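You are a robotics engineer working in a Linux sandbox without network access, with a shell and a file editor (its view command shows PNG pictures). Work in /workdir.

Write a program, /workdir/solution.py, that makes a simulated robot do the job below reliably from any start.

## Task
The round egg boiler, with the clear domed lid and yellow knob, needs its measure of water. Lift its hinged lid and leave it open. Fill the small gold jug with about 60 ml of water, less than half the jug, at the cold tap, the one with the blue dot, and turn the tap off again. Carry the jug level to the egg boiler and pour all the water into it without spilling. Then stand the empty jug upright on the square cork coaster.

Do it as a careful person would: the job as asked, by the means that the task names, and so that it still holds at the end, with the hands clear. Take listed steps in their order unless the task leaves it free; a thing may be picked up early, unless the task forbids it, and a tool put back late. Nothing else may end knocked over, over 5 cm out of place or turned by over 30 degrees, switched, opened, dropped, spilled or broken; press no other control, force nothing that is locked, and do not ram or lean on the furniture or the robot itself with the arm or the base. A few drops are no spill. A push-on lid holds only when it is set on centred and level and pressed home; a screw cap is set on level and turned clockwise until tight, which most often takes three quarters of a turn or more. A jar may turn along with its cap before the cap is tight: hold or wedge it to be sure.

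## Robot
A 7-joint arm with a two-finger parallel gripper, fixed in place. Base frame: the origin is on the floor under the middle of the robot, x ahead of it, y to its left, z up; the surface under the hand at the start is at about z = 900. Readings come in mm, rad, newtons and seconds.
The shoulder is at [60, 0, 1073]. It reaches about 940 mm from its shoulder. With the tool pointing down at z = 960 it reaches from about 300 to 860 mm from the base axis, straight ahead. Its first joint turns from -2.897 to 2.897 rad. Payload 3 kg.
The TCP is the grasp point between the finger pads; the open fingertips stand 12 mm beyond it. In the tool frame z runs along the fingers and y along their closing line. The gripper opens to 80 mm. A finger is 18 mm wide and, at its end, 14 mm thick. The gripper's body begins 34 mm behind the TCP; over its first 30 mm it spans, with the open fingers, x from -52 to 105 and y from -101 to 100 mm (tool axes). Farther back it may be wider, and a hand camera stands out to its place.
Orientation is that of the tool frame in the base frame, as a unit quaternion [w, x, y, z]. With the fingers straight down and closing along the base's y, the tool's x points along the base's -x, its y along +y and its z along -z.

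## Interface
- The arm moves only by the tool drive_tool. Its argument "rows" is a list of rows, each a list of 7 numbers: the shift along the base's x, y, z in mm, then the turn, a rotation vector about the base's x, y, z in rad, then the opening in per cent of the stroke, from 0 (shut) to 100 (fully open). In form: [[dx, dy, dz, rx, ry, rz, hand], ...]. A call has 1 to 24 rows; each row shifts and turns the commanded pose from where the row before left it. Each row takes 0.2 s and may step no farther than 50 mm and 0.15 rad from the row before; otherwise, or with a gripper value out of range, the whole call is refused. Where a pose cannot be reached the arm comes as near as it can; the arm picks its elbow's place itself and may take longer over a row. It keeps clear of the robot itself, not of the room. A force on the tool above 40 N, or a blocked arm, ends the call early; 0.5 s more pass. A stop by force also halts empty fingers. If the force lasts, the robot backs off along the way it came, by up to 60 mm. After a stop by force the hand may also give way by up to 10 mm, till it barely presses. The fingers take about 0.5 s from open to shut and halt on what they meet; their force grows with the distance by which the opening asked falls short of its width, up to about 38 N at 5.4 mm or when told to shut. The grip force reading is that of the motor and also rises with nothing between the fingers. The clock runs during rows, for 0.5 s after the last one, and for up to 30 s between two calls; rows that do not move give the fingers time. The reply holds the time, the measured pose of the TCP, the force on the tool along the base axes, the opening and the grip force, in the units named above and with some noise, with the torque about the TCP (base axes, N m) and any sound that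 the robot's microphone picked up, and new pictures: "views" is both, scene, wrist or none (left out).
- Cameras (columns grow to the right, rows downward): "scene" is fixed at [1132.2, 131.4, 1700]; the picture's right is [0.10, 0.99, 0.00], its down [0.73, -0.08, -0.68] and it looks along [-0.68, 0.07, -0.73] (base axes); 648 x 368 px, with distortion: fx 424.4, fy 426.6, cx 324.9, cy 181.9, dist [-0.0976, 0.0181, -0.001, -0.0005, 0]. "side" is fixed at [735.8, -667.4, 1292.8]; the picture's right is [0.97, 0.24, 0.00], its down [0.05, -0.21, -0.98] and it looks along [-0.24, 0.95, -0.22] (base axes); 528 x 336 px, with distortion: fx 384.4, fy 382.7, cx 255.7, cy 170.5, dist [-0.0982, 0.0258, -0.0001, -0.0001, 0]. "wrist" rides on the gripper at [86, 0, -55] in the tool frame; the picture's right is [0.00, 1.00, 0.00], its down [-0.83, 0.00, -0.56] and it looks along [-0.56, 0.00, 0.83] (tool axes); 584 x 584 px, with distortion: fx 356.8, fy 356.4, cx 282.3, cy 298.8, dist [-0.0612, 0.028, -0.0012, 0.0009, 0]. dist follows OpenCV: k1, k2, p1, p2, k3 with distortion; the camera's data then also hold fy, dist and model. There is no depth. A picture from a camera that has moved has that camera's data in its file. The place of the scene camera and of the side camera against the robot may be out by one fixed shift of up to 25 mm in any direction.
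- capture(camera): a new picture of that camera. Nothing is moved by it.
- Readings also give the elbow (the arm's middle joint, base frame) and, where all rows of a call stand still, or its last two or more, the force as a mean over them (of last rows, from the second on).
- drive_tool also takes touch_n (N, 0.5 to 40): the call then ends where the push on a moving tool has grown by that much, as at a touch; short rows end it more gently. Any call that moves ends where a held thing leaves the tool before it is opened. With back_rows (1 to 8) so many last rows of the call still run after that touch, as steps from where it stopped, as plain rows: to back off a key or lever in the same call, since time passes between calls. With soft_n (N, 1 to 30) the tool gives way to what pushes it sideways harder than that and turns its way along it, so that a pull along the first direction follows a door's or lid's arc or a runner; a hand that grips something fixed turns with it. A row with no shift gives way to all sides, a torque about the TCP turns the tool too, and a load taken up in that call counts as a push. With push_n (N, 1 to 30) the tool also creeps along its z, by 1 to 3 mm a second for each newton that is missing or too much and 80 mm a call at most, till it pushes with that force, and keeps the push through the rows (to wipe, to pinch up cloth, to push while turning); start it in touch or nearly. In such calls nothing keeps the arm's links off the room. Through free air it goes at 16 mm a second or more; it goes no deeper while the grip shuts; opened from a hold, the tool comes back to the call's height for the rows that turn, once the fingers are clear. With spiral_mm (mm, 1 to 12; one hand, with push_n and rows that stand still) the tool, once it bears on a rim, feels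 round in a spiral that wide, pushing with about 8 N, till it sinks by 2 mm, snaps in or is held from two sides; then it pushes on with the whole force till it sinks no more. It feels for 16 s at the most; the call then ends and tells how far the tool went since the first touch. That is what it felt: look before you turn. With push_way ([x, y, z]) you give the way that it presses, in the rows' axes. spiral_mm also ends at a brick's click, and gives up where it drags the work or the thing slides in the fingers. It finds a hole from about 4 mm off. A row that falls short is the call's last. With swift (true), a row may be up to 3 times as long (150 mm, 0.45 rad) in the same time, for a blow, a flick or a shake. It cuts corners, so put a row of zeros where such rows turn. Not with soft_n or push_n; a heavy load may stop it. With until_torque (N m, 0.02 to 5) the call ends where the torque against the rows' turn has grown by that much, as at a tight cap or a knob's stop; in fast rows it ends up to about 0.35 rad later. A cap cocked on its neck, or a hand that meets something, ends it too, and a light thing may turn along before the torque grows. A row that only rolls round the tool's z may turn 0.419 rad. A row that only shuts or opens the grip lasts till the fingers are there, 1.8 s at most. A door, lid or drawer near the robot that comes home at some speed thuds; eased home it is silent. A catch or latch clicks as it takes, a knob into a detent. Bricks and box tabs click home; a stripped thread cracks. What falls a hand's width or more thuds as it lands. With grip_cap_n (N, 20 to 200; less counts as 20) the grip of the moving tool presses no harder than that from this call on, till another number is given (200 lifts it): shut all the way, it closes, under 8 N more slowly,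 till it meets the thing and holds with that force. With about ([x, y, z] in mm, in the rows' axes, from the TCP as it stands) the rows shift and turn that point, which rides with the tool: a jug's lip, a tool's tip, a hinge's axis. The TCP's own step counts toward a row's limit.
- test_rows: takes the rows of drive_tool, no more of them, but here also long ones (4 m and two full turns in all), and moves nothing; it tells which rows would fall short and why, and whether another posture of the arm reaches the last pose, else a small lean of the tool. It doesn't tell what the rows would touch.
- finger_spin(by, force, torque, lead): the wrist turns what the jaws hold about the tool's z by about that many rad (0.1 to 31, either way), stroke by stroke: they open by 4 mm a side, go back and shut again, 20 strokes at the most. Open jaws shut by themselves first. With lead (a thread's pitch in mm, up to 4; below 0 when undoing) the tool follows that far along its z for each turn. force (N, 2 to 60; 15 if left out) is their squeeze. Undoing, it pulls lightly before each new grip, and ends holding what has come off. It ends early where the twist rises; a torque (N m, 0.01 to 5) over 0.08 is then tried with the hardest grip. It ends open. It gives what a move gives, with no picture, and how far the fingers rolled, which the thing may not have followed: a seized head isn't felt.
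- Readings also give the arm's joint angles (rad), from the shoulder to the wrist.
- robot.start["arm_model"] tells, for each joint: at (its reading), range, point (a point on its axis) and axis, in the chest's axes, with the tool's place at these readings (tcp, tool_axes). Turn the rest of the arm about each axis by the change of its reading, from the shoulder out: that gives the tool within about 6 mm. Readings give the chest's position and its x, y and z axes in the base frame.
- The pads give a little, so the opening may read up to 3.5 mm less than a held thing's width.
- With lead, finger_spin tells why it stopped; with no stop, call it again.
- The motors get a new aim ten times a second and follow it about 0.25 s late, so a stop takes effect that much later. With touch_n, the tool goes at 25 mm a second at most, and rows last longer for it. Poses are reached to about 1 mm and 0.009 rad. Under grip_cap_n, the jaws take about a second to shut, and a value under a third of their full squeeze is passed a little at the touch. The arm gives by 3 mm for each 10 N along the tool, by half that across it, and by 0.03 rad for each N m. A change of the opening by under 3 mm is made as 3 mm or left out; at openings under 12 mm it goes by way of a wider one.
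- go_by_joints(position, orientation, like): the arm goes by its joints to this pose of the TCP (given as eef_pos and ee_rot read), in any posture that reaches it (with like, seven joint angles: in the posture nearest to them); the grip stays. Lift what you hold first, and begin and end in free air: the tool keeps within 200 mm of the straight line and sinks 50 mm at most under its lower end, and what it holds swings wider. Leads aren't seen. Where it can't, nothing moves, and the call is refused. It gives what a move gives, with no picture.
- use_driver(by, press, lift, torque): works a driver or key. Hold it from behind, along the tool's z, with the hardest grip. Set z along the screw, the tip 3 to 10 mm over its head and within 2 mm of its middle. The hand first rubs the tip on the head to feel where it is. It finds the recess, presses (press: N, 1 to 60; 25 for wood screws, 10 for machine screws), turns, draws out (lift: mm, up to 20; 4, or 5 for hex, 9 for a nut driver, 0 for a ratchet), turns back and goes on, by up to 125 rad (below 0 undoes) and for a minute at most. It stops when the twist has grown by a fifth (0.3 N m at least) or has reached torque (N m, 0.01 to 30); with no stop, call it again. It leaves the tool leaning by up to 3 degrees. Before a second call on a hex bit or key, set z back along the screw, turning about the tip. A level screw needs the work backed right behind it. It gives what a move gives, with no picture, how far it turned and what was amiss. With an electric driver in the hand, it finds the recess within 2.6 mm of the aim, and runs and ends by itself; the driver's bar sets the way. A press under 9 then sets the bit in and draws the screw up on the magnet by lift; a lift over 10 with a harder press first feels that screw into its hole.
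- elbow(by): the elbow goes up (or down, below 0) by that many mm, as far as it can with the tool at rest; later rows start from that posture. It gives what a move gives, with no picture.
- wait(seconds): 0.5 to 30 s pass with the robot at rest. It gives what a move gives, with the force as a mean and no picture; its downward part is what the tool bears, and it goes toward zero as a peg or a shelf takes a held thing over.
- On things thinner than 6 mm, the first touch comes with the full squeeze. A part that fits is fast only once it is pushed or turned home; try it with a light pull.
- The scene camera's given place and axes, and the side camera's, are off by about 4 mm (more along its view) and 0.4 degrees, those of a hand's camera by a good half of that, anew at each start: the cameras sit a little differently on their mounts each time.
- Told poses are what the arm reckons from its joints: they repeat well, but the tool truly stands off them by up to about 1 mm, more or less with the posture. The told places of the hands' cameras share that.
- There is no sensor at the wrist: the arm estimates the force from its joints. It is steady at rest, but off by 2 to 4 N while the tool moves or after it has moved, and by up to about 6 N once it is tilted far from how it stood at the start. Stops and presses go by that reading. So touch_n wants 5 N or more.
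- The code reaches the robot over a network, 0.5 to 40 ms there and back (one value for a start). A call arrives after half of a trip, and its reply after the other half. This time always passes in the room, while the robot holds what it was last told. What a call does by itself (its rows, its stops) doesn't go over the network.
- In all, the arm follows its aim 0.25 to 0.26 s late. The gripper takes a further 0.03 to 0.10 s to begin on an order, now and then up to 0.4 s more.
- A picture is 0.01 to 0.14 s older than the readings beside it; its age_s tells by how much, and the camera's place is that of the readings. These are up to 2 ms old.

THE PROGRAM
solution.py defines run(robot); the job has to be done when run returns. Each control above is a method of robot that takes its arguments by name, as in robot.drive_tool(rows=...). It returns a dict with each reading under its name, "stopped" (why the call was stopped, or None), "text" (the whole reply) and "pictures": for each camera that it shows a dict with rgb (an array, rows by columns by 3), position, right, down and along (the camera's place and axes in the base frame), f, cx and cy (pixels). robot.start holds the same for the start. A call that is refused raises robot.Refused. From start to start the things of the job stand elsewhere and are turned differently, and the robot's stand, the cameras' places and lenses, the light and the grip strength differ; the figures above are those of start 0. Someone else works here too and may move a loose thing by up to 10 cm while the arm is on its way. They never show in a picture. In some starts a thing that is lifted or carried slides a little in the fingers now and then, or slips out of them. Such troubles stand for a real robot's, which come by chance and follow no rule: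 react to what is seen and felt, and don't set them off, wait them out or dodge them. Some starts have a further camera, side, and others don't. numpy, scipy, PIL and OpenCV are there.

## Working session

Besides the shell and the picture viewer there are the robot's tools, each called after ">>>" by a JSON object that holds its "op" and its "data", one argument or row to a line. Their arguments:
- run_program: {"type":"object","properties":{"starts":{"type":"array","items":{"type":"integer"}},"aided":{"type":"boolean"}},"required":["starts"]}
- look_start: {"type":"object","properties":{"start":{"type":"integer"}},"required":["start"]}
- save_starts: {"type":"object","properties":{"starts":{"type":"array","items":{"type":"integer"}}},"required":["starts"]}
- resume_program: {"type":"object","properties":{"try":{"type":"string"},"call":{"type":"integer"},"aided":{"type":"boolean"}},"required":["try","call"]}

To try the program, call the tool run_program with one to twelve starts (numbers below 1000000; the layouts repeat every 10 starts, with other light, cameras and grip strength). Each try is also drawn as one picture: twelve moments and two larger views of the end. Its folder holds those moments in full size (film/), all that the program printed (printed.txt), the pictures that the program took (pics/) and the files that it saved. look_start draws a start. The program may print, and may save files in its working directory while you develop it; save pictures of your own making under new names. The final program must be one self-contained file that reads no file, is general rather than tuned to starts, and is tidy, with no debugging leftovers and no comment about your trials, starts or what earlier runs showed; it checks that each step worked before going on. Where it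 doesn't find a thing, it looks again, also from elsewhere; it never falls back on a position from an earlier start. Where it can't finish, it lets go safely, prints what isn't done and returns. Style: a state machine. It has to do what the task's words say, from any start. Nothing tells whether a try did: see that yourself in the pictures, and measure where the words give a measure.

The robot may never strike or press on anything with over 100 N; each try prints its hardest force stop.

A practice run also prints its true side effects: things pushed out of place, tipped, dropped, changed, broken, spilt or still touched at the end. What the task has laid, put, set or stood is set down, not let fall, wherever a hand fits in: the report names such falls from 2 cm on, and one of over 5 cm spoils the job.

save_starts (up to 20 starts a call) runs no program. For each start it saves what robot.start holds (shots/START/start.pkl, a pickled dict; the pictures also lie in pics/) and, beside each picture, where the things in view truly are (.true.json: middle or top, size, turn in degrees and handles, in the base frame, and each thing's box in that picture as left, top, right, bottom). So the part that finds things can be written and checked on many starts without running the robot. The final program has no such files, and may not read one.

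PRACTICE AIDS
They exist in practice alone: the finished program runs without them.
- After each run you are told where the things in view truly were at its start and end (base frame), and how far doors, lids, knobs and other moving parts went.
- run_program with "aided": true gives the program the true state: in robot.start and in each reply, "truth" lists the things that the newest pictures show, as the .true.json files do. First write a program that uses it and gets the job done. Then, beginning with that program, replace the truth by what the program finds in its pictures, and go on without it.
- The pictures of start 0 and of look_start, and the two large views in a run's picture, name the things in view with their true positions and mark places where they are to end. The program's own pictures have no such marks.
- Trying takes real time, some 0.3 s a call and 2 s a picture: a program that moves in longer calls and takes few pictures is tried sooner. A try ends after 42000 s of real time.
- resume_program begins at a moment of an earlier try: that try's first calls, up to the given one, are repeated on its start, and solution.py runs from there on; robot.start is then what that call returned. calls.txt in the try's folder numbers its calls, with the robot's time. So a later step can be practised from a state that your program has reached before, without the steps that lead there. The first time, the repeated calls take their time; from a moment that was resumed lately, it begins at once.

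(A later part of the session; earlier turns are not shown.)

```bash
cd /workdir && cat src/e_job.py src/z_dbg.py
```

```text
# ---------------------------------------------------------------------------- the job

class Job:
    """The state machine.  Each state does one step, checks it and gives the next state."""

    THINGS = ("taps", "boiler", "jug", "coaster")
    VISITS = 9                    # how often a state may be entered before the job is given up
    VANTAGES = ((430, 420, 8), (350, 470, 20), (470, 370, 0))     # radius, height and tilt of the hand

    def __init__(self, robot):
        self.world = World()
        self.planner = Planner(robot.start, self.world)
        self.arm = Arm(robot, self.planner)
        self.eyes = Eyes(self.arm, self.world)
        self.troubles = (Trouble, robot.Refused)
        self.visits = Counter()
        self.ahead = bearing(self.arm.pose[:3, 3])
        self.grip = None          # how the jug is held, while it is
        self.sits = None          # how it shows to the camera in that grip
        self.tap_open = False     # whether the cold tap has been turned on and not seen off since
        self.running = False      # whether water is seen to run
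        self.water = 0.0          # ml in the jug
        self.poured = 0.0         # ml in the boiler

    def run(self):
        state = self.survey
        while state is not None:
            self.visits[state] += 1
            if self.visits[state] > self.VISITS:
                state = self.give_up
            try:
                state = state()
            except self.troubles as trouble:
                print(f"{state.__name__}: {trouble}")
                state = self.recover

    def next_step(self):
        """The state that takes the job on from where it stands, with the hand empty."""
        if any(getattr(self.world, name) is None for name in self.THINGS):
            return self.survey
        if self.world.lid < LID_OPEN:
            return self.open_lid
        if self.water + self.poured < ENOUGH:
            return self.fill_jug if self.running else self.open_tap
        if self.tap_open:
            return self.shut_tap
        return self.pour if self.water else self.check

    # ---- states

    def survey(self):
        """Look over the worktop for what is missing, each time from other places."""
        sweep = self.visits[self.survey] - 1
        radius, height, tilt = self.VANTAGES[sweep % len(self.VANTAGES)]
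        directions = self.ahead + 17 * (sweep % 2) + np.array([0, 35, -35, 70, -70, 105, -105])
        missing = {name: [] for name in self.THINGS if getattr(self.world, name) is None}
        self.arm.open(100)
        for direction in dict.fromkeys(np.clip(directions, -110, 95)):
            pose = standing(*SHOULDER, direction) @ shift(radius, 0, height) @ tool(tilt)
            for route in self.planner.rank([Route([pose])], near=self.arm.joints):
                self.arm.go(route.joints)
                view = self.eyes.view()
                for name, sightings in missing.items():
                    sightings += self.eyes.search(view, name)
            if all(any(seen.match > Eyes.SURE for seen in sightings) for sightings in missing.values()):
                break
        for name, sightings in missing.items():
            if not self.eyes.note(name, sightings):
                raise Trouble(f"cannot find the {name}")
        if "taps" in missing:
            self.find("taps")
        return self.next_step()

    def open_lid(self):
        """Lift the lid by its knob; where the arm cannot follow it all the way, push it on."""
        world, arm = self.world, self.arm
        self.find("boiler")
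        if world.lid < 32:
            route = self.best(knob_routes(world), "lift the lid")
            self.approach(route, 60, "boiler")
            if not 18 < arm.shut(force=20) < 33:
                raise Trouble("missed the knob")
            arm.move(route.poses[len(APPROACH):-1], speed=60, spin=25)
            world.lid = route.choice
            arm.open(60)
            arm.move(route.poses[-1:], speed=120)
            return self.open_lid
        if world.lid < LID_OPEN:
            route = self.best(push_routes(world), "push the lid up")
            arm.open(0)
            arm.go(route.joints)
            arm.move(route.poses[:-1], speed=50, spin=20)
            world.lid = LID_PUSHED
            arm.move(route.poses[-1:], speed=70)
            return self.open_lid
        return self.next_step()

    def open_tap(self):
        """With the jug ready to hand, open the cold tap to a thin stream."""
        if not self.tap_open and not self.ways_to_take_jug(HANDLE_GRIPS, fill_ends):
            return self.shift_jug
        self.turn_lever(max(TRICKLE, self.world.lever + 2.5))
        self.running = self.stream()
        return self.next_step()

    def shift_jug(self):
        """Take the jug by its neck to a place where its handle can be reached."""
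        if not self.take_jug(NECK_GRIPS, parking_ends):
            raise Trouble("no way to take the jug")
        self.set_jug_down(parking_ends(self.world))
        return self.next_step()

    def fill_jug(self):
        """Hold the jug under the stream for its measure, then stand it beside the sink."""
        if not self.take_jug(HANDLE_GRIPS, fill_ends):
            return self.shift_jug
        above, beside, under = self.carry(fill_ends(self.world))
        self.move_jug([beside], speed=120)
        try:
            self.catch_water(beside @ self.grip.pose, under @ self.grip.pose)
        finally:
            self.move_jug([beside, above], speed=120)
        self.set_jug_down(parking_ends(self.world))
        return self.next_step()

    def shut_tap(self):
        self.turn_lever(0, push=min(30, 8 * self.visits[self.shut_tap]))
        self.running = self.stream()
        self.tap_open = self.running or self.world.lever > 5
        return self.next_step()

    def pour(self):
        """Empty the jug into the boiler and stand it on the coaster."""
        self.find("boiler")
        if self.world.lid < LID_OPEN:
            return self.open_lid
        self.find("coaster")
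        if not self.take_jug(HANDLE_GRIPS, pour_ends):
            return self.shift_jug
        tipping = self.carry(pour_ends(self.world))
        self.confirm("boiler")
        self.tip_jug(tipping @ self.grip.pose)
        self.set_jug_down(self.coaster_ends(self.world), onto="coaster")
        return self.check

    def stand_jug(self):
        if not (self.take_jug(HANDLE_GRIPS, self.coaster_ends) or self.take_jug(NECK_GRIPS, self.coaster_ends)):
            return self.shift_jug
        self.set_jug_down(self.coaster_ends(self.world), onto="coaster")
        return self.check

    def check(self):
        """See that the jug is empty and on the coaster, and that the lid has stayed open."""
        self.find("jug")
        if self.jug_has_water() and self.visits[self.pour] < 3:
            self.water, self.poured = self.poured, 0.0
            return self.pour
        self.find("coaster")
        if apart(self.world.jug, self.world.coaster) > 20:
            return self.stand_jug
        self.find("boiler")
        if self.world.lid < LID_OPEN:
            return self.open_lid
        print(f"Done: about {self.poured:.0f} ml poured.")
        return None

    def recover(self):
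        """Free the hand; if the jug has slipped out of it, see where it is and what is left in it."""
        if self.grip is not None and self.arm.width > self.grip.width[0]:
            self.put_jug_away()
        elif self.grip is not None:
            lost = self.jug_in_hand()
            self.grip, self.world.jug = None, standing(*lost[:2, 3], yaw_of(lost))
            self.arm.follow([shift(z=70) @ self.arm.pose], speed=80)
            self.find("jug")
            if self.water and not self.jug_has_water():
                print("The water is lost.")
                self.water = 0.0
        else:
            self.withdraw()
        return self.next_step()

    def give_up(self):
        world = self.world
        with suppress(*self.troubles):
            if self.grip is not None:
                self.put_jug_away()
            self.withdraw()
        with suppress(*self.troubles):
            if self.tap_open and self.grip is None:
                self.shut_tap()
        placed = world.jug is not None and world.coaster is not None and apart(world.jug, world.coaster) < 25
        steps = {"open the lid": world.lid >= LID_OPEN, "fill the jug": self.water + self.poured >= ENOUGH,
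                 "turn the tap off": not self.tap_open, "pour the water": self.poured >= ENOUGH,
                 "stand the empty jug on the coaster": placed and self.poured}
        print("Not done:", ", ".join(step for step, done in steps.items() if not done) or "the last check")

    # ---- looking

    def best(self, routes, purpose):
        ranked = self.planner.rank(routes, near=self.arm.joints)
        if not ranked:
            raise Trouble(f"no way to {purpose}")
        return ranked[0]

    def look(self, target, slant, distance, side=0.0):
        self.arm.open(100)
        self.arm.go(self.best(look_routes(self.eyes.mount, target, slant, distance, side), "look").joints)

    def find(self, name):
        """Measure a thing anew; where it does not show, look from other sides and farther off."""
        boiler = ((0, 0, 70), 36, 380) if self.world.lid < 15 else ((35, 0, 95), 15, 360)
        point, slant, distance = {"taps": ((0, 60, 150), 20, 300), "boiler": boiler,
                                  "jug": ((0, 0, 40), 20, 300), "coaster": ((0, 0, 0), 12, 330)}[name]
        target = place(getattr(self.world, name), point)
        for side, farther in ((0, 1.0), (70, 1.15), (-70, 1.3)):
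            self.look(target, slant, distance * farther, side)
            if self.eyes.locate(self.eyes.view(), name):
                return
        setattr(self.world, name, None)
        raise Trouble(f"cannot see the {name}")

    def confirm(self, name):
        """Make sure, from where the hand is, that a thing has not been moved."""
        view = self.eyes.view()
        if self.grip is not None:
            view.cover((JUG, self.arm.pose @ self.sits))
        if not self.eyes.unmoved(view, name):
            self.eyes.note(name, self.eyes.search(view, name))
            raise Trouble(f"the {name} has been moved")

    def stream(self):
        self.look(place(self.world.taps, (OUTLET[0], 0, 10)), 50, 260)
        return self.eyes.stream(self.eyes.view())

    def jug_has_water(self):
        self.look(place(self.world.jug, (0, 0, 60)), 0, 220)
        view = self.eyes.view()
        return self.eyes.locate(view, "jug") and self.eyes.water_in_jug(view)

    # ---- handling

    def approach(self, route, opening, name):
        """Come to a grip in short steps, and look after each whether the thing is still there."""
        self.arm.open(opening)
        self.arm.go(route.joints)
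        for pose in route.poses[:len(APPROACH)]:
            self.arm.move([pose], speed=70)
            self.confirm(name)

    def withdraw(self):
        """Let go and draw the empty hand back from whatever it is near."""
        arm = self.arm
        if self.world.clearance(arm.pose[:3, 3]) < 70:
            arm.open(max(arm.opening, min(100, (arm.width + 25) / 0.8)))
            arm.follow([arm.pose @ shift(z=-60)], speed=100)

    def turn_lever(self, angle, push=None):
        """Turn the cold tap's lever to an angle or, with a push (N), on till it meets its stop."""
        world, arm = self.world, self.arm
        route = self.best(lever_routes(world), "reach the cold tap")
        arm.open(50)
        arm.go(route.joints)
        arm.move(route.poses[:len(APPROACH)], speed=70)
        if not 7 < arm.shut(force=20) < 20:
            raise Trouble("missed the lever")
        if push:
            arm.follow(lever_pose(world, np.linspace(world.lever, -8, 8), route.choice), speed=6, touch_n=push)
            world.lever = heading(-seen_from(world.taps, arm.pose[:3, 3]))
        else:
            before, world.lever, self.tap_open = world.lever, angle, True
            arm.move(lever_pose(world, np.linspace(before, angle, 4), route.choice), speed=15)
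        arm.open(50)
        arm.back_off()

    def ways_to_take_jug(self, grips, ends):
        self.find("jug")
        return carry_routes(self.planner, grips, self.world.jug, ends(self.world), near=self.arm.joints)

    def take_jug(self, grips, ends):
        """Grip the jug so that it can be carried through one of the ends; False if there is no way."""
        routes = self.ways_to_take_jug(grips, ends)
        if not routes:
            return False
        grip = routes[0].choice[0]
        self.approach(routes[0], grip.opening, "jug")
        if not grip.width[0] < self.arm.shut() < grip.width[1]:
            raise Trouble("missed the jug")
        self.sits = self.eyes.held_jug(self.eyes.view(), np.linalg.inv(grip.pose))
        self.grip, self.world.jug = grip, None
        return True

    def jug_in_hand(self):
        return self.arm.pose @ np.linalg.inv(self.grip.pose)

    def move_jug(self, poses, **options):
        """Move the held jug through poses; where it has slid in the grip, bring it back to the last."""
        self.arm.move(np.array(poses) @ self.grip.pose, **options)
        if self.arm.width < self.grip.width[0]:
            raise Trouble("the jug has slipped out")
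        sits = self.eyes.held_jug(self.eyes.view(), self.sits)
        if np.degrees(np.linalg.norm(twist(self.sits, sits))) > 4:
            self.grip = self.grip._replace(pose=self.grip.pose @ self.sits @ np.linalg.inv(sits))
            self.sits = sits
            self.arm.move([poses[-1] @ self.grip.pose], speed=50, spin=20)

    def carry(self, ends):
        """Carry the jug level to the beginning of the best of the ends, and give that end's poses."""
        for _ in range(3):
            grip = self.grip
            routes = carry_routes(self.planner, [grip], self.jug_in_hand(), ends, joints=self.arm.joints)
            if not routes:
                break
            _, leg, end = routes[0].choice
            self.move_jug(leg[:1], speed=60)
            self.move_jug([*leg[1:], end[0]], speed=140, spin=35)
            rest = Route(end @ self.grip.pose, held=np.linalg.inv(self.grip.pose))
            if self.grip is grip or self.planner.rank([rest], self.arm.joints, jug=False):
                return end
        raise Trouble("no way to carry the jug")

    def catch_water(self, beside, under):
        """Hold the jug in the stream for as long as the rise of its weight says that it needs."""
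        arm, before = self.arm, self.water
        arm.move([under], speed=110)
        began, readings, seconds_left = arm.time - 0.45, [], np.inf
        while seconds_left > 1.2:
            readings.append(arm.weigh())
            flow = self.flow(readings)
            if len(readings) > 8 and (flow is None or flow < 0.7):
                self.running = False
                raise Trouble("no water is felt to get into the jug")
            if flow is not None and flow > 0:
                self.water = before + flow * (arm.time + 0.45 - began)
                seconds_left = (MEASURE - self.poured - self.water) / flow
        pause = max(0, round(seconds_left / arm.ROW_TIME))
        self.water += flow * pause * arm.ROW_TIME
        arm.move([under] * pause + [beside], speed=110)

    @staticmethod
    def flow(readings):
        """The gain in ml a second, or None.  Steps of the reading show sideways too and are left out."""
        seconds, x, y, z = np.diff(readings, axis=0).T
        rates = (-z / 0.00981 / seconds)[np.hypot(x, y) < 0.12]
        if len(rates) < 3:
            return None
        return rates[np.abs(rates - np.sort(rates)[len(rates) // 2]) < 7].mean()

    def tip_jug(self, poses):
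        """Tip the jug slowly through the tool's poses, let it drain and bring it upright again."""
        arm = self.arm
        arm.move(poses[1:3], speed=80, spin=25)
        reached = 2
        try:
            for pose in poses[3:]:
                arm.move([pose], speed=60, spin=12)
                reached += 1
            arm.move([poses[-1]] * 10)
            self.water, self.poured = 0.0, self.poured + self.water
        finally:
            arm.move(poses[reached::-1], speed=100, spin=30)

    @staticmethod
    def coaster_ends(world):
        return stand_ends(place(world.coaster, (0, 0, COASTER_HEIGHT)))

    def set_jug_down(self, ends, onto=None):
        _, low, down = self.carry(ends)
        if onto:
            self.confirm(onto)
        self.move_jug([low], speed=60)
        self.lower_jug(down)

    def lower_jug(self, down):
        """Lower the jug till it is felt to stand, at about the pose down, and let go of it."""
        arm = self.arm
        for push in (6, 8, 10):
            if arm.follow([shift(z=-12) @ down @ self.grip.pose], speed=8, touch_n=push):
                raise Trouble("nothing bears the jug")
            if arm.width < self.grip.width[0]:
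                raise Trouble("the jug has slipped out")
            if self.jug_in_hand()[2, 3] < down[2, 3] + 4:
                break
        arm.open(self.grip.opening)
        self.grip, self.world.jug = None, down
        arm.back_off()

    def put_jug_away(self):
        """Set the held jug down on a free place, or failing that where it is."""
        try:
            self.set_jug_down(parking_ends(self.world))
        except self.troubles:
            jug = self.jug_in_hand()
            down = standing(*jug[:2, 3], yaw_of(jug))
            if self.world.clearance(place(down, (0, 0, 45))) < 40 or not self.world.on_worktop(down[:3, 3]):
                raise
            self.arm.move([shift(z=15) @ down @ self.grip.pose], speed=60)
            self.lower_jug(down)


def run(robot):
    Job(robot).run()


# ======================= development hooks =======================
import pickle, time, traceback, inspect
np.set_printoptions(precision=1, suppress=True, linewidth=200)
class DBG:
    last = None; n = 0; T = {}; fresh = set(); loads = []
def _truth():
    T, w = DBG.T, {}
    if 'gilt cream jug' in T:
        j = T['gilt cream jug']; w['jug'] = standing(*j['centre'][:2], j['yaw'] + 180, j['foot_top_z'][0]) @ shift(17.5)
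    if 'egg boiler lid' in T:
        l = T['egg boiler lid']; w['boiler'] = standing(*l['pivot'][:2], heading(np.array(l['axis'])) - 90) @ shift(-90)
    if 'cork coaster' in T:
        c = T['cork coaster']; w['coaster'] = standing(*c['centre'][:2], c['yaw'])
    if 'cold tap' in T:
        t = T['cold tap']; w['taps'] = standing(*t['pivot'][:2], 45 * round((heading(np.subtract(t['pivot'], t['handles'][0])) - t['now']) / 45))
    return w
class Spy:
    def __init__(s, robot): s._r = robot; s.start = robot.start; s.Refused = robot.Refused
    def __getattr__(s, name):
        f = getattr(s._r, name)
        def call(**k):
            try: r = f(**k)
            except s.Refused as e: print('  ! refused', name, str(e)[:90]); raise
            if name == 'capture':
                for t in r.get('truth', []): DBG.T[t['name']] = t
                st = [x.function for x in inspect.stack()[3:7]]
                tag = next((x for x in st if x in ('survey', 'find', 'confirm', 'stream', 'jug_has_water', 'take_jug', 'move_jug')), 'x')
                j = DBG.job; d = dict(r, tag=tag, world=dict(vars(j.world)), grip=j.grip and j.grip.pose, sits=j.sits, width=j.arm.width, t=j.arm.time)
                pickle.dump(d, open(f'{DBG.n:03d}_{tag}.pkl', 'wb')); DBG.n += 1
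            elif name in ('drive_tool', 'go_by_joints'):
                if (r['stopped'] and 'as much as was asked' not in r['stopped']) or 'out of reach' in r['text']: print('  !', r['t'], name, (r['stopped'] or '')[:90], [l[:80] for l in r['text'].split('\n') if 'reach' in l], r['force'])
            return r
        return call
def _wrap(cls, name, before=None, after=None):
    f = getattr(cls, name)
    def g(self, *a, **k):
        if before: before(self, *a, **k)
        r = f(self, *a, **k)
        if after: after(self, r, *a, **k)
        return r
    g.__name__ = name; setattr(cls, name, g)
for _n in ('survey', 'open_lid', 'open_tap', 'shift_jug', 'fill_jug', 'shut_tap', 'pour', 'stand_jug', 'check', 'recover', 'give_up'):
    _wrap(Job, _n, lambda s, n=_n: print(f'[{s.arm.time:.0f} {n}]', end=' '))
def _found(s, r, view, name):
    tr = _truth().get(name)
    if not r: print(f'(no {name})', end=' ')
    elif tr is not None:
        p = getattr(s.world, name); sym = 90 if name == 'coaster' else 360; d = apart(p, tr); a = (yaw_of(p) - yaw_of(tr) + sym / 2) % sym - sym / 2
        if d > 6 or abs(a) > 4: print(f'({name} off {d:.0f}mm {a:.0f}deg)', end=' ')
    if r and name == 'boiler': print(f"lid {s.world.lid}/{DBG.T.get('egg boiler lid', {}).get('now', '')}", end=' ')
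_wrap(Eyes, 'locate', None, _found)
_wrap(Arm, 'weigh', None, lambda s, r: DBG.loads.append(r))
_wrap(Job, 'catch_water', lambda s, *a: DBG.loads.clear(), lambda s, r, *a: (print('water %.0f flow %.1f n %d' % (s.water, Job.flow(DBG.loads), len(DBG.loads)), end=' '), np.save('loads%d.npy' % DBG.n, DBG.loads)))
_wrap(Job, 'stream', None, lambda s, r: print('stream', bool(r), 'lever %.1f/%s' % (s.world.lever, DBG.T.get('cold tap', {}).get('now', '')), end=' '))
_wrap(Job, 'jug_has_water', None, lambda s, r: print('wet', bool(r), end=' '))
def _g0(s, *a, **k): DBG.g = s.grip
def _g1(s, r, *a, **k):
    if s.grip is not DBG.g: print('slid %.0f/%s' % (np.degrees(np.linalg.norm(twist(DBG.g.pose, s.grip.pose))), DBG.T.get('gilt cream jug', {}).get('tilt', '')), end=' ')
_wrap(Job, 'move_jug', _g0, _g1)
def _rank(s, r, routes, joints=None, near=None, jug=True):
    who = [x.function for x in inspect.stack()[2:5]]
    if r and (who[0] == 'best' and who[1] != 'look' or (who[0] == 'carry_routes' and joints is not None)):
        g = s._tool_gaps(r[:1], r[0].poses[None], jug)[0]; q = r[0].joints[None]; fg = []
        for p in r[0].poses: q, _, pts = s.model.reach(q, p[None], 3); fg.append(s._forearm_gaps(pts, jug)[0])
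        if min(g.min(), min(fg)) < 15: print(f'(gap {g.min():.0f}@{g.argmin()}/{len(g)} arm {min(fg):.0f})', end=' ')
_wrap(Planner, 'rank', None, _rank)
def run(robot):
    DBG.job = Job(Spy(robot)); DBG.job.run()
```

>>> {"op": "run_program", "data": {
  "starts": [40,41,42,43,44,45,46,47,48,49],
  "aided": true
}}

```text
start 40: the program ran to its end; ended at 265 s after 188 calls; force stops 0; side effects: none; picture: runs/027_start40/film.png
truly, at the start (base frame, mm): egg boiler lid middle [733.0, 177.0, 1014.0], turned to -0.0 degrees (shut 0.0, open 95.0); gilt cream jug middle [763.0, -60.0, 943.0], turned -62.0 degrees; egg boiler middle [729.0, 179.0, 935.0], turned -119.0 degrees; cork coaster middle [478.0, 52.0, 902.0], turned 56.0 degrees
truly, at the end (base frame, mm): egg boiler lid middle [848.0, 108.0, 1062.0], turned to 89.3 degrees (shut 0.0, open 95.0); gilt cream jug middle [483.0, 39.0, 948.0], turned -83.0 degrees; egg boiler middle [731.0, 177.0, 935.0], turned -120.0 degrees; cork coaster middle [478.0, 52.0, 902.0], turned 56.0 degrees; egg boiler switch middle [657.0, 235.0, 932.0], turned to 0.0 degrees (shut 0.0, open 18.0); egg boiler plug middle [862.0, 284.0, 922.0], turned 45.0 degrees; egg boiler cord middle [920.0, 163.0, 916.0]; cold tap middle [640.0, 499.0, 1035.0], turned to -0.0 degrees (shut 0.0, open 90.0)
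truly, parts that move: egg boiler lid turns from 0 (shut) to 95 (open) degrees: -0 at the start, -0 to 89.3 on the way, 89.3 at the end; egg boiler switch turns from 0 (shut) to 18 (open) degrees: 0 at the start, 0 to 0 on the way, 0 at the end; cold tap turns from 0 (shut) to 90 (open) degrees: 0 at the start, 0 to 11.2 on the way, -0 at the end; hot tap turns from 0 (shut) to 90 (open) degrees: 0 at the start, 0 to 0 on the way, 0 at the end; third net curtain turns from -4 (shut) to 80 (open) degrees: -0 at the start, -0 to -0 on the way, -0 at the end; soap drawer slides from 0 (shut) to 180 (open) mm: 0 at the start, 0 to 0 on the way, 0 at the end; round mirror turns from -25 (shut) to 15 (open) degrees: -0 at the start, -0 to -0 on the way, -0 at the end; washer programme dial turns from 0 (shut) to 225 (open) degrees: -0 at the start, -0 to -0 on the way, -0 at the end
[0 survey] [13 open_lid] (boiler off 7mm -2deg) lid 0/-0.0 [34 open_lid] lid 45/45.0 [54 open_lid] (boiler off 6mm -0deg) lid 88/89.3 [59 open_tap] [63 shift_jug] (gap 7@12/13 arm 56) [94 open_tap] stream True lever 9.5/9.8 [113 fill_jug] water 60 flow 5.7 n 9 slid 5/2 (gap 7@12/13 arm 30) [164 shut_tap] stream False lever -1.5/-0.0 [183 pour] (boiler off 6mm -0deg) lid 88/89.3 (gap 12@12/13 arm 31) [253 check] wet False lid 88/89.3 Done: about 60 ml poured.

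start 41: the program ran to its end; ended at 240 s after 163 calls; force stops 0; side effects: none; picture: runs/027_start41/film.png
truly, at the start (base frame, mm): egg boiler lid middle [365.0, 616.0, 1014.0], turned to -0.0 degrees (shut 0.0, open 95.0); gilt cream jug middle [468.0, 422.0, 943.0], turned -60.0 degrees; egg boiler middle [366.0, 612.0, 935.0], turned 12.0 degrees; cork coaster middle [316.0, 428.0, 902.0], turned -166.0 degrees; cold tap middle [100.0, 805.0, 1035.0], turned to 0.0 degrees (shut 0.0, open 90.0); hot tap middle [-90.0, 811.0, 1035.0], turned to 0.0 degrees (shut 0.0, open 90.0)
truly, at the end (base frame, mm): egg boiler lid middle [341.0, 748.0, 1062.0], turned to 89.7 degrees (shut 0.0, open 95.0); gilt cream jug middle [324.0, 414.0, 948.0], turned -61.0 degrees; egg boiler middle [367.0, 614.0, 935.0], turned 11.0 degrees; cork coaster middle [316.0, 428.0, 902.0], turned -166.0 degrees; egg boiler switch middle [373.0, 520.0, 932.0], turned to 0.0 degrees (shut 0.0, open 18.0); egg boiler cord middle [410.0, 770.0, 934.0]; cold tap middle [100.0, 805.0, 1035.0], turned to -0.0 degrees (shut 0.0, open 90.0); egg boiler plug middle [416.0, 810.0, 921.0], turned 86.0 degrees
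truly, parts that move: egg boiler lid turns from 0 (shut) to 95 (open) degrees: -0 at the start, -0 to 89.7 on the way, 89.7 at the end; cold tap turns from 0 (shut) to 90 (open) degrees: 0 at the start, 0 to 9.3 on the way, -0 at the end; hot tap turns from 0 (shut) to 90 (open) degrees: 0 at the start, 0 to 0 on the way, 0 at the end; egg boiler switch turns from 0 (shut) to 18 (open) degrees: 0 at the start, 0 to 0 on the way, 0 at the end; third net curtain turns from -4 (shut) to 80 (open) degrees: -0 at the start, -0 to -0 on the way, -0 at the end; round mirror turns from -25 (shut) to 15 (open) degrees: -0 at the start, -0 to -0 on the way, -0 at the end; soap drawer slides from 0 (shut) to 180 (open) mm: 0 at the start, 0 to 0 on the way, 0 at the end; washer programme dial turns from 0 (shut) to 225 (open) degrees: -0 at the start, -0 to -0 on the way, -0 at the end
[0 survey] [16 open_lid] lid 0/-0.0 [37 open_lid] lid 43/44.1 [59 open_lid] lid 87/89.6 [62 open_tap] stream True lever 9.5/8.7 [88 fill_jug] water 60 flow 4.6 n 11 slid 4/6 (gap 7@12/13 arm 57) slid 5/7 [144 shut_tap] stream False lever 0.6/-0.0 [162 pour] lid 88/89.6 (gap 12@12/13 arm 40) [230 check] wet False lid 87/89.7 Done: about 60 ml poured.

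start 42: the program ran to its end; ended at 243 s after 170 calls; force stops 0; side effects: none; picture: runs/027_start42/film.png
truly, at the start (base frame, mm): egg boiler lid middle [351.0, 646.0, 1014.0], turned to -0.0 degrees (shut 0.0, open 95.0); gilt cream jug middle [453.0, 387.0, 943.0], turned -25.0 degrees; egg boiler middle [355.0, 644.0, 935.0], turned 74.0 degrees; cork coaster middle [292.0, 449.0, 904.0], turned 35.0 degrees
truly, at the end (base frame, mm): egg boiler lid middle [218.0, 687.0, 1060.0], turned to 92.3 degrees (shut 0.0, open 95.0); gilt cream jug middle [302.0, 438.0, 949.0], turned -59.0 degrees; egg boiler middle [352.0, 646.0, 935.0], turned 73.0 degrees; cork coaster middle [292.0, 449.0, 904.0], turned 35.0 degrees; egg boiler switch middle [438.0, 607.0, 932.0], turned to 0.0 degrees (shut 0.0, open 18.0); cold tap middle [100.0, 805.0, 1035.0], turned to -0.0 degrees (shut 0.0, open 90.0); egg boiler cord middle [347.0, 773.0, 946.0]; egg boiler plug middle [410.0, 810.0, 922.0], turned 90.0 degrees
truly, parts that move: egg boiler lid turns from 0 (shut) to 95 (open) degrees: -0 at the start, -0 to 92.3 on the way, 92.3 at the end; cold tap turns from 0 (shut) to 90 (open) degrees: 0 at the start, 0 to 8.6 on the way, -0 at the end; hot tap turns from 0 (shut) to 90 (open) degrees: 0 at the start, 0 to 0 on the way, 0 at the end; third net curtain turns from -4 (shut) to 80 (open) degrees: -0 at the start, -0 to -0 on the way, -0 at the end; egg boiler switch turns from 0 (shut) to 18 (open) degrees: 0 at the start, 0 to 0 on the way, 0 at the end; round mirror turns from -25 (shut) to 15 (open) degrees: -0 at the start, -0 to -0 on the way, -0 at the end; soap drawer slides from 0 (shut) to 180 (open) mm: 0 at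 the start, 0 to 0 on the way, 0 at the end
[0 survey] [11 open_lid] lid 0/-0.0 [38 open_lid] lid 92/92.3 [42 open_tap] (gap 15@5/6 arm 55) stream False lever 9.5/4.1 [70 open_tap] stream True lever 12.0/7.6 [92 fill_jug] water 60 flow 5.0 n 10 (gap 7@12/13 arm 46) [144 shut_tap] stream False lever 2.0/-0.0 [167 pour] lid 92/92.3 (gap 12@12/13 arm 44) [231 check] wet False lid 92/92.3 Done: about 60 ml poured.

start 43: the program ran to its end; ended at 240 s after 165 calls; force stops 0; side effects: none; picture: runs/027_start43/film.png
truly, at the start (base frame, mm): egg boiler lid middle [565.0, -583.0, 1014.0], turned to -0.0 degrees (shut 0.0, open 95.0); gilt cream jug middle [258.0, -698.0, 943.0], turned -168.0 degrees; egg boiler middle [561.0, -582.0, 935.0], turned -96.0 degrees; cork coaster middle [258.0, -527.0, 902.0], turned 163.0 degrees; hot tap middle [711.0, -110.0, 1035.0], turned to 0.0 degrees (shut 0.0, open 90.0); cold tap middle [705.0, -300.0, 1035.0], turned to 0.0 degrees (shut 0.0, open 90.0)
truly, at the end (base frame, mm): egg boiler lid middle [699.0, -598.0, 1061.0], turned to 90.1 degrees (shut 0.0, open 95.0); gilt cream jug middle [239.0, -532.0, 948.0], turned -160.0 degrees; egg boiler middle [563.0, -583.0, 935.0], turned -96.0 degrees; cork coaster middle [258.0, -527.0, 902.0], turned 163.0 degrees; egg boiler switch middle [471.0, -561.0, 932.0], turned to 0.0 degrees (shut 0.0, open 18.0); cold tap middle [705.0, -300.0, 1035.0], turned to -0.0 degrees (shut 0.0, open 90.0); egg boiler plug middle [710.0, -612.0, 921.0], turned 0.0 degrees; egg boiler cord middle [679.0, -679.0, 923.0]; tied bunch of daffodils middle [918.0, -373.0, 1087.0], turned 0.0 degrees
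truly, parts that move: egg boiler lid turns from 0 (shut) to 95 (open) degrees: -0 at the start, -0 to 90.1 on the way, 90.1 at the end; hot tap turns from 0 (shut) to 90 (open) degrees: 0 at the start, 0 to 0 on the way, 0 at the end; cold tap turns from 0 (shut) to 90 (open) degrees: 0 at the start, 0 to 9.3 on the way, -0 at the end; egg boiler switch turns from 0 (shut) to 18 (open) degrees: 0 at the start, 0 to 0 on the way, 0 at the end; third net curtain turns from -4 (shut) to 80 (open) degrees: -0 at the start, -0 to -0 on the way, -0 at the end; soap drawer slides from 0 (shut) to 180 (open) mm: 0 at the start, 0 to 0 on the way, 0 at the end; round mirror turns from -25 (shut) to 15 (open) degrees: -0 at the start, -0 to -0 on the way, -0 at the end; second net curtain turns from -4 (shut) to 80 (open) degrees: -0 at the start, -0 to -0 on the way, -0 at the end
[0 survey] [15 open_lid] lid 0/-0.0 (gap 13@15/17 arm 54) [34 open_lid] lid 36/37.4 [60 open_lid] lid 90/90.1 [66 open_tap] stream True lever 9.5/9.0 [89 fill_jug] slid 7/6 water 63 flow 4.4 n 13 (gap 7@12/13 arm 32) [145 shut_tap] stream False lever -0.1/-0.0 [163 pour] lid 90/90.1 (gap 12@12/13 arm 54) slid 5/7 [229 check] wet False lid 91/90.1 Done: about 63 ml poured.

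start 44: the program ran to its end; ended at 356 s after 228 calls; force stops 0; side effects: none; picture: runs/027_start44/film.png
truly, at the start (base frame, mm): egg boiler lid middle [762.0, 368.0, 1014.0], turned to -0.0 degrees (shut 0.0, open 95.0); gilt cream jug middle [589.0, 132.0, 943.0], turned -31.0 degrees; egg boiler middle [758.0, 369.0, 935.0], turned -115.0 degrees; cork coaster middle [434.0, 248.0, 902.0], turned 39.0 degrees
truly, at the end (base frame, mm): egg boiler lid middle [885.0, 313.0, 1061.0], turned to 90.5 degrees (shut 0.0, open 95.0); gilt cream jug middle [447.0, 233.0, 948.0], turned -56.0 degrees; egg boiler middle [760.0, 371.0, 935.0], turned -115.0 degrees; cork coaster middle [434.0, 248.0, 902.0], turned 39.0 degrees; egg boiler switch middle [680.0, 421.0, 932.0], turned to 0.0 degrees (shut 0.0, open 18.0); egg boiler cord middle [856.0, 443.0, 915.0]; kitchen roll middle [1029.0, 230.0, 1026.0], turned 45.0 degrees; egg boiler plug middle [721.0, 566.0, 922.0], turned 45.0 degrees; round mirror middle [972.0, 647.0, 1151.0], turned to -0.0 degrees (shut -25.0, open 15.0)
truly, parts that move: egg boiler lid turns from 0 (shut) to 95 (open) degrees: -0 at the start, -0 to 90.5 on the way, 90.5 at the end; cold tap turns from 0 (shut) to 90 (open) degrees: 0 at the start, 0 to 9.8 on the way, -0 at the end; hot tap turns from 0 (shut) to 90 (open) degrees: 0 at the start, 0 to 0 on the way, 0 at the end; egg boiler switch turns from 0 (shut) to 18 (open) degrees: 0 at the start, 0 to 0 on the way, 0 at the end; round mirror turns from -25 (shut) to 15 (open) degrees: -0 at the start, -0 to -0 on the way, -0 at the end; third net curtain turns from -4 (shut) to 80 (open) degrees: -0 at the start, -0 to -0 on the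 way, -0 at the end; washer programme dial turns from 0 (shut) to 225 (open) degrees: -0 at the start, -0 to -0 on the way, -0 at the end; soap drawer slides from 0 (shut) to 180 (open) mm: 0 at the start, 0 to 0 on the way, 0 at the end
[0 survey] survey: cannot find the taps
[44 recover] [44 survey] survey: cannot find the taps
[79 recover] [79 survey] survey: cannot find the taps
[126 recover] [126 survey] [143 open_lid] lid 0/-0.0 [161 open_lid] lid 36/36.2 [186 open_lid] lid 89/90.4 [191 open_tap] stream True lever 9.5/9.7 [214 fill_jug] water 60 flow 5.8 n 9 (gap 7@12/13 arm 43) [262 shut_tap] stream False lever -0.3/-0.0 [280 pour] lid 89/90.4 (gap 12@12/13 arm 64) [344 check] wet False lid 89/90.5 Done: about 60 ml poured.

start 45: the program ran to its end; ended at 218 s after 153 calls; force stops 0; side effects: none; picture: runs/027_start45/film.png
truly, at the start (base frame, mm): egg boiler lid middle [540.0, 585.0, 1014.0], turned to -0.0 degrees (shut 0.0, open 95.0); gilt cream jug middle [567.0, 387.0, 943.0], turned -32.0 degrees; egg boiler middle [544.0, 584.0, 935.0], turned 77.0 degrees; cork coaster middle [233.0, 386.0, 902.0], turned -90.0 degrees; egg boiler switch middle [632.0, 551.0, 932.0], turned to 0.0 degrees (shut 0.0, open 18.0)
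truly, at the end (base frame, mm): egg boiler lid middle [403.0, 613.0, 1059.0], turned to 93.1 degrees (shut 0.0, open 95.0); gilt cream jug middle [250.0, 377.0, 948.0], turned -24.0 degrees; egg boiler middle [541.0, 584.0, 935.0], turned 78.0 degrees; cork coaster middle [233.0, 386.0, 902.0], turned -90.0 degrees; egg boiler cord middle [397.0, 665.0, 922.0]; egg boiler switch middle [630.0, 553.0, 932.0], turned to 0.0 degrees (shut 0.0, open 18.0); egg boiler plug middle [368.0, 760.0, 920.0], turned 87.0 degrees
truly, parts that move: egg boiler lid turns from 0 (shut) to 95 (open) degrees: -0 at the start, -0 to 93.1 on the way, 93.1 at the end; egg boiler switch turns from 0 (shut) to 18 (open) degrees: 0 at the start, 0 to 0 on the way, 0 at the end; cold tap turns from 0 (shut) to 90 (open) degrees: 0 at the start, 0 to 9.2 on the way, -0 at the end; hot tap turns from 0 (shut) to 90 (open) degrees: 0 at the start, 0 to 0 on the way, 0 at the end; third net curtain turns from -4 (shut) to 80 (open) degrees: -0 at the start, -0 to -0 on the way, -0 at the end; round mirror turns from -25 (shut) to 15 (open) degrees: -0 at the start, -0 to -0 on the way, -0 at the end; washer programme dial turns from 0 (shut) to 225 (open) degrees: -0 at the start, -0 to -0 on the way, -0 at the end; soap drawer slides from 0 (shut) to 180 (open) mm: 0 at the start, 0 to 0 on the way, 0 at the end
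[0 survey] [11 open_lid] lid 0/-0.0 [35 open_lid] lid 92/92.5 [40 open_tap] stream True lever 9.5/9.2 [66 fill_jug] water 60 flow 5.1 n 10 (gap 7@12/13 arm 39) [118 shut_tap] stream False lever -0.3/-0.0 [137 pour] lid 92/92.5 (gap 9@10/17 arm 49) (gap 12@12/13 arm 46) [205 check] wet False lid 93/93.1 Done: about 60 ml poured.

start 46: the program ran to its end; ended at 549 s after 356 calls; force stops 0; side effects: none; picture: runs/027_start46/film.png
truly, at the start (base frame, mm): egg boiler lid middle [554.0, 437.0, 1014.0], turned to -0.0 degrees (shut 0.0, open 95.0); gilt cream jug middle [297.0, 351.0, 943.0], turned -46.0 degrees; egg boiler middle [550.0, 437.0, 935.0], turned -88.0 degrees; cork coaster middle [143.0, 354.0, 902.0], turned 155.0 degrees; kitchen roll middle [817.0, 300.0, 1026.0], turned 45.0 degrees
truly, at the end (base frame, mm): egg boiler lid middle [686.0, 438.0, 1063.0], turned to 88.4 degrees (shut 0.0, open 95.0); gilt cream jug middle [229.0, 484.0, 943.0], turned -47.0 degrees; egg boiler middle [551.0, 437.0, 935.0], turned -90.0 degrees; cork coaster middle [143.0, 354.0, 902.0], turned 155.0 degrees
truly, parts that move: egg boiler lid turns from 0 (shut) to 95 (open) degrees: -0 at the start, -0 to 88.4 on the way, 88.4 at the end; egg boiler switch turns from 0 (shut) to 18 (open) degrees: 0 at the start, 0 to 0 on the way, 0 at the end; round mirror turns from -25 (shut) to 15 (open) degrees: -0 at the start, -0 to -0 on the way, -0 at the end; second net curtain turns from -4 (shut) to 80 (open) degrees: -0 at the start, -0 to -0 on the way, -0 at the end; cold tap turns from 0 (shut) to 90 (open) degrees: 0 at the start, 0 to 9.7 on the way, -0 at the end; hot tap turns from 0 (shut) to 90 (open) degrees: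 0 at the start, 0 to 0 on the way, 0 at the end; third net curtain turns from -4 (shut) to 80 (open) degrees: -0 at the start, -0 to -0 on the way, -0 at the end
[0 survey] survey: cannot find the coaster
[42 recover] [42 survey] [73 open_lid] lid 0/-0.0 [98 open_lid] lid 45/45.2 [120 open_lid] lid 89/88.4 [126 open_tap] stream True lever 9.5/9.5 [152 fill_jug] water 60 flow 8.0 n 6 (gap 7@12/13 arm 55) [197 shut_tap] stream False lever -0.5/-0.0 [217 pour] lid 89/88.4 (no coaster) (no coaster) (no coaster) pour: cannot see the coaster
[234 recover]   ! 235.5 drive_tool  ['out of reach, approached as far as the arm can: row 3 (row 3: the arm is stretch'] [0.1, -2.0, -0.8]
[236 survey] survey: cannot find the coaster
[277 recover] [277 survey] [310 pour] lid 89/88.4 (no coaster) (no coaster) (no coaster) pour: cannot see the coaster
[330 recover]   ! 331.0 drive_tool  ['out of reach, approached as far as the arm can: row 2 (row 2: the arm is stretch'] [-0.6, 0.2, 0.2]
[331 survey] survey: cannot find the coaster
[379 recover] [379 survey] survey: cannot find the coaster
[409 recover] [409 survey] survey: cannot find the coaster
[455 recover] [455 survey] [487 pour] lid 89/88.4 (no coaster) (no coaster) (no coaster) pour: cannot see the coaster
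[508 recover]   ! 509.6 drive_tool  ['out of reach, approached as far as the arm can: row 3 (row 3: the arm is stretch'] [1.4, -1.6, 0.0]
[510 survey] survey: cannot find the coaster
[549 recover] [549 give_up] Not done: pour the water, stand the empty jug on the coaster

start 47: the program ran to its end; ended at 241 s after 168 calls; force stops 0; side effects: none; picture: runs/027_start47/film.png
truly, at the start (base frame, mm): egg boiler lid middle [640.0, 354.0, 1014.0], turned to -0.0 degrees (shut 0.0, open 95.0); gilt cream jug middle [469.0, 94.0, 943.0], turned 113.0 degrees; egg boiler middle [637.0, 357.0, 935.0], turned -137.0 degrees; cork coaster middle [385.0, 302.0, 902.0], turned 17.0 degrees
truly, at the end (base frame, mm): egg boiler lid middle [729.0, 255.0, 1062.0], turned to 89.2 degrees (shut 0.0, open 95.0); gilt cream jug middle [394.0, 287.0, 948.0], turned -47.0 degrees; egg boiler middle [638.0, 355.0, 935.0], turned -138.0 degrees; cork coaster middle [385.0, 302.0, 902.0], turned 18.0 degrees; egg boiler switch middle [584.0, 432.0, 932.0], turned to 0.0 degrees (shut 0.0, open 18.0); egg boiler cord middle [789.0, 352.0, 916.0]; egg boiler plug middle [721.0, 496.0, 922.0], turned 45.0 degrees
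truly, parts that move: egg boiler lid turns from 0 (shut) to 95 (open) degrees: -0 at the start, -0 to 89.2 on the way, 89.2 at the end; cold tap turns from 0 (shut) to 90 (open) degrees: 0 at the start, 0 to 10.1 on the way, -0 at the end; egg boiler switch turns from 0 (shut) to 18 (open) degrees: 0 at the start, 0 to 0 on the way, 0 at the end; hot tap turns from 0 (shut) to 90 (open) degrees: 0 at the start, 0 to 0 on the way, 0 at the end; third net curtain turns from -4 (shut) to 80 (open) degrees: -0 at the start, -0 to -0 on the way, -0 at the end; round mirror turns from -25 (shut) to 15 (open) degrees: -0 at the start, -0 to -0 on the way, -0 at the end; soap drawer slides from 0 (shut) to 180 (open) mm: 0 at the start, 0 to 0 on the way, 0 at the end; washer programme dial turns from 0 (shut) to 225 (open) degrees: -0 at the start, -0 to -0 on the way, -0 at the end
[0 survey] [19 open_lid] lid 0/-0.0 [41 open_lid] lid 56/55.6 [62 open_lid] lid 87/89.1 [66 open_tap] stream True lever 9.5/9.5 [90 fill_jug] water 60 flow 5.8 n 9 (gap 7@12/13 arm 47) slid 9/7 [140 shut_tap] stream False lever -1.0/-0.0 [158 pour] (boiler off 7mm -0deg) lid 87/89.1 (gap 12@16/17 arm 12) slid 7/4 (gap 23@0/17 arm 2) (gap 12@12/13 arm 46) [230 check] wet False lid 87/89.2 Done: about 60 ml poured.

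start 48: the program ran to its end; ended at 228 s after 157 calls; force stops 0; side effects: none; picture: runs/027_start48/film.png
truly, at the start (base frame, mm): egg boiler lid middle [511.0, 602.0, 1014.0], turned to -0.0 degrees (shut 0.0, open 95.0); gilt cream jug middle [684.0, 494.0, 943.0], turned -92.0 degrees; egg boiler middle [510.0, 598.0, 935.0], turned -12.0 degrees; cork coaster middle [464.0, 317.0, 902.0], turned 154.0 degrees
truly, at the end (base frame, mm): egg boiler lid middle [541.0, 734.0, 1061.0], turned to 90.4 degrees (shut 0.0, open 95.0); gilt cream jug middle [481.0, 309.0, 948.0], turned -22.0 degrees; egg boiler middle [511.0, 600.0, 935.0], turned -13.0 degrees; cork coaster middle [464.0, 317.0, 902.0], turned 154.0 degrees; egg boiler switch middle [479.0, 512.0, 932.0], turned to 0.0 degrees (shut 0.0, open 18.0); egg boiler plug middle [462.0, 760.0, 921.0], turned 91.0 degrees; egg boiler cord middle [571.0, 756.0, 949.0]; cold tap middle [150.0, 755.0, 1035.0], turned to -0.0 degrees (shut 0.0, open 90.0)
truly, parts that move: egg boiler lid turns from 0 (shut) to 95 (open) degrees: -0 at the start, -0 to 90.4 on the way, 90.4 at the end; hot tap turns from 0 (shut) to 90 (open) degrees: 0 at the start, 0 to 0 on the way, 0 at the end; egg boiler switch turns from 0 (shut) to 18 (open) degrees: 0 at the start, 0 to 0 on the way, 0 at the end; cold tap turns from 0 (shut) to 90 (open) degrees: 0 at the start, 0 to 9.6 on the way, -0 at the end; third net curtain turns from -4 (shut) to 80 (open) degrees: -0 at the start, -0 to -0 on the way, -0 at the end; round mirror turns from -25 (shut) to 15 (open) degrees: -0 at the start, -0 to -0 on the way, -0 at the end; soap drawer slides from 0 (shut) to 180 (open) mm: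 0 at the start, 0 to 0 on the way, 0 at the end; second net curtain turns from -4 (shut) to 80 (open) degrees: -0 at the start, -0 to -0 on the way, -0 at the end
[0 survey] [20 open_lid] (boiler off 6mm -4deg) lid 0/-0.0 (gap 13@15/17 arm 54) [40 open_lid] lid 35/35.9 (gap 6@2/13 arm 55) [64 open_lid] lid 88/90.3 [67 open_tap] stream True lever 9.5/9.3 [88 fill_jug] water 60 flow 6.0 n 8 (gap 7@12/13 arm 41) [139 shut_tap] stream False lever 0.1/-0.0 [155 pour] lid 88/90.3 (gap 12@12/13 arm 56) [217 check] wet False lid 88/90.4 Done: about 60 ml poured.

start 49: the program ran to its end; ended at 241 s after 179 calls; force stops 0; side effects: none; picture: runs/027_start49/film.png
truly, at the start (base frame, mm): egg boiler lid middle [527.0, -568.0, 1014.0], turned to -0.0 degrees (shut 0.0, open 95.0); gilt cream jug middle [371.0, -813.0, 943.0], turned -179.0 degrees; egg boiler middle [523.0, -566.0, 935.0], turned -105.0 degrees; cork coaster middle [333.0, -596.0, 902.0], turned 143.0 degrees
truly, at the end (base frame, mm): egg boiler lid middle [656.0, -603.0, 1061.0], turned to 90.1 degrees (shut 0.0, open 95.0); gilt cream jug middle [316.0, -601.0, 948.0], turned -155.0 degrees; egg boiler middle [524.0, -568.0, 935.0], turned -105.0 degrees; cork coaster middle [333.0, -596.0, 902.0], turned 143.0 degrees; egg boiler switch middle [436.0, -533.0, 932.0], turned to 0.0 degrees (shut 0.0, open 18.0); cold tap middle [755.0, -350.0, 1035.0], turned to -0.0 degrees (shut 0.0, open 90.0); egg boiler cord middle [696.0, -696.0, 909.0]
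truly, parts that move: egg boiler lid turns from 0 (shut) to 95 (open) degrees: -0 at the start, -0 to 90.1 on the way, 90.1 at the end; egg boiler switch turns from 0 (shut) to 18 (open) degrees: 0 at the start, 0 to 0 on the way, 0 at the end; hot tap turns from 0 (shut) to 90 (open) degrees: 0 at the start, 0 to 0 on the way, 0 at the end; cold tap turns from 0 (shut) to 90 (open) degrees: 0 at the start, 0 to 9.4 on the way, -0 at the end; third net curtain turns from -4 (shut) to 80 (open) degrees: -0 at the start, -0 to -0 on the way, -0 at the end; soap drawer slides from 0 (shut) to 180 (open) mm: 0 at the start, 0 to 0 on the way, 0 at the end; washer programme dial turns from 0 (shut) to 225 (open) degrees: -0 at the start, -0 to -0 on the way, -0 at the end; washer power key slides from 0 (shut) to 3 (open) mm: -0 at the start, -0 to -0 on the way, -0 at the end
[0 survey] [9 open_lid] lid 0/-0.0 [28 open_lid] lid 35/35.8 [51 open_lid] lid 91/90.0 [56 open_tap] [59 shift_jug] (gap 7@12/13 arm 45) [80 open_tap] stream True lever 9.5/9.2 [104 fill_jug] water 60 flow 8.0 n 6 (gap 7@12/13 arm 54) [151 shut_tap] stream False lever -0.4/-0.0 [170 pour] lid 91/90.0 (gap 12@12/13 arm 54) [230 check] wet False lid 91/90.1 Done: about 60 ml poured.
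```

```bash
cd /workdir && cat dev/pv.py && ls runs/027_start46/*.pkl | xargs -n1 basename | tr '\n' ' '; echo; ls runs/027_start44/*.pkl | xargs -n1 basename | tr '\n' ' '
```

```text
exec(open('/workdir/dev/data.py').read())
nc,sz=int(sys.argv[1]),int(sys.argv[2]); ims=[]
for f in sys.argv[3:]:
    r=pickle.load(open(f,'rb')); T={t['name']:t for t in r.get('truth',[])}
    ims.append(label(cv2.resize(r['pictures']['wrist']['rgb'][...,::-1],(sz,sz),interpolation=cv2.INTER_AREA),f[5:-4]+' t%.0f'%r.get('t',0)))
    j=T.get('gilt cream jug'); b=T.get('egg boiler'); l=T.get('egg boiler lid')
    print(f[5:-4],'w%.1f'%r.get('width',0),j and ('jug',j['centre'],j['yaw'],j['tilt']),b and ('boiler',b['centre'][:2],b['yaw']),l and l['now'])
sheet(ims,nc)
000_survey.pkl 001_survey.pkl 002_survey.pkl 003_survey.pkl 004_survey.pkl 005_survey.pkl 006_survey.pkl 007_survey.pkl 008_survey.pkl 009_survey.pkl 010_survey.pkl 011_survey.pkl 012_survey.pkl 013_find.pkl 014_confirm.pkl 015_confirm.pkl 016_confirm.pkl 017_confirm.pkl 018_find.pkl 019_find.pkl 020_find.pkl 021_stream.pkl 022_find.pkl 023_confirm.pkl 024_confirm.pkl 025_confirm.pkl 026_confirm.pkl 027_take_jug.pkl 028_move_jug.pkl 029_move_jug.pkl 030_move_jug.pkl 031_move_jug.pkl 032_move_jug.pkl 033_move_jug.pkl 034_move_jug.pkl 035_stream.pkl 036_find.pkl 037_find.pkl 038_find.pkl 039_find.pkl 040_survey.pkl 041_survey.pkl 042_survey.pkl 043_survey.pkl 044_survey.pkl 045_survey.pkl 046_survey.pkl 047_survey.pkl 048_survey.pkl 049_survey.pkl 050_survey.pkl 051_survey.pkl 052_survey.pkl 053_find.pkl 054_find.pkl 055_find.pkl 056_find.pkl 057_survey.pkl 058_survey.pkl 059_survey.pkl 060_survey.pkl 061_survey.pkl 062_survey.pkl 063_survey.pkl 064_survey.pkl 065_survey.pkl 066_survey.pkl 067_survey.pkl 068_survey.pkl 069_survey.pkl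 070_survey.pkl 071_survey.pkl 072_survey.pkl 073_survey.pkl 074_survey.pkl 075_survey.pkl 076_survey.pkl 077_survey.pkl 078_survey.pkl 079_survey.pkl 080_survey.pkl 081_survey.pkl 082_survey.pkl 083_find.pkl 084_find.pkl 085_find.pkl 086_find.pkl 087_survey.pkl 088_survey.pkl 089_survey.pkl 090_survey.pkl 091_survey.pkl 092_survey.pkl 093_survey.pkl 
000_survey.pkl 001_survey.pkl 002_survey.pkl 003_survey.pkl 004_survey.pkl 005_survey.pkl 006_survey.pkl 007_survey.pkl 008_survey.pkl 009_survey.pkl 010_survey.pkl 011_survey.pkl 012_survey.pkl 013_survey.pkl 014_survey.pkl 015_survey.pkl 016_survey.pkl 017_survey.pkl 018_survey.pkl 019_survey.pkl 020_survey.pkl 021_survey.pkl 022_find.pkl 023_find.pkl 024_confirm.pkl 025_confirm.pkl 026_confirm.pkl 027_confirm.pkl 028_find.pkl 029_find.pkl 030_find.pkl 031_stream.pkl 032_find.pkl 033_confirm.pkl 034_confirm.pkl 035_confirm.pkl 036_confirm.pkl 037_take_jug.pkl 038_move_jug.pkl 039_move_jug.pkl 040_move_jug.pkl 041_move_jug.pkl 042_move_jug.pkl 043_move_jug.pkl 044_move_jug.pkl 045_stream.pkl 046_find.pkl 047_find.pkl 048_find.pkl 049_confirm.pkl 050_confirm.pkl 051_confirm.pkl 052_confirm.pkl 053_take_jug.pkl 054_move_jug.pkl 055_move_jug.pkl 056_confirm.pkl 057_move_jug.pkl 058_move_jug.pkl 059_confirm.pkl 060_move_jug.pkl 061_find.pkl 062_jug_has_water.pkl 063_find.pkl 064_find.pkl 
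```

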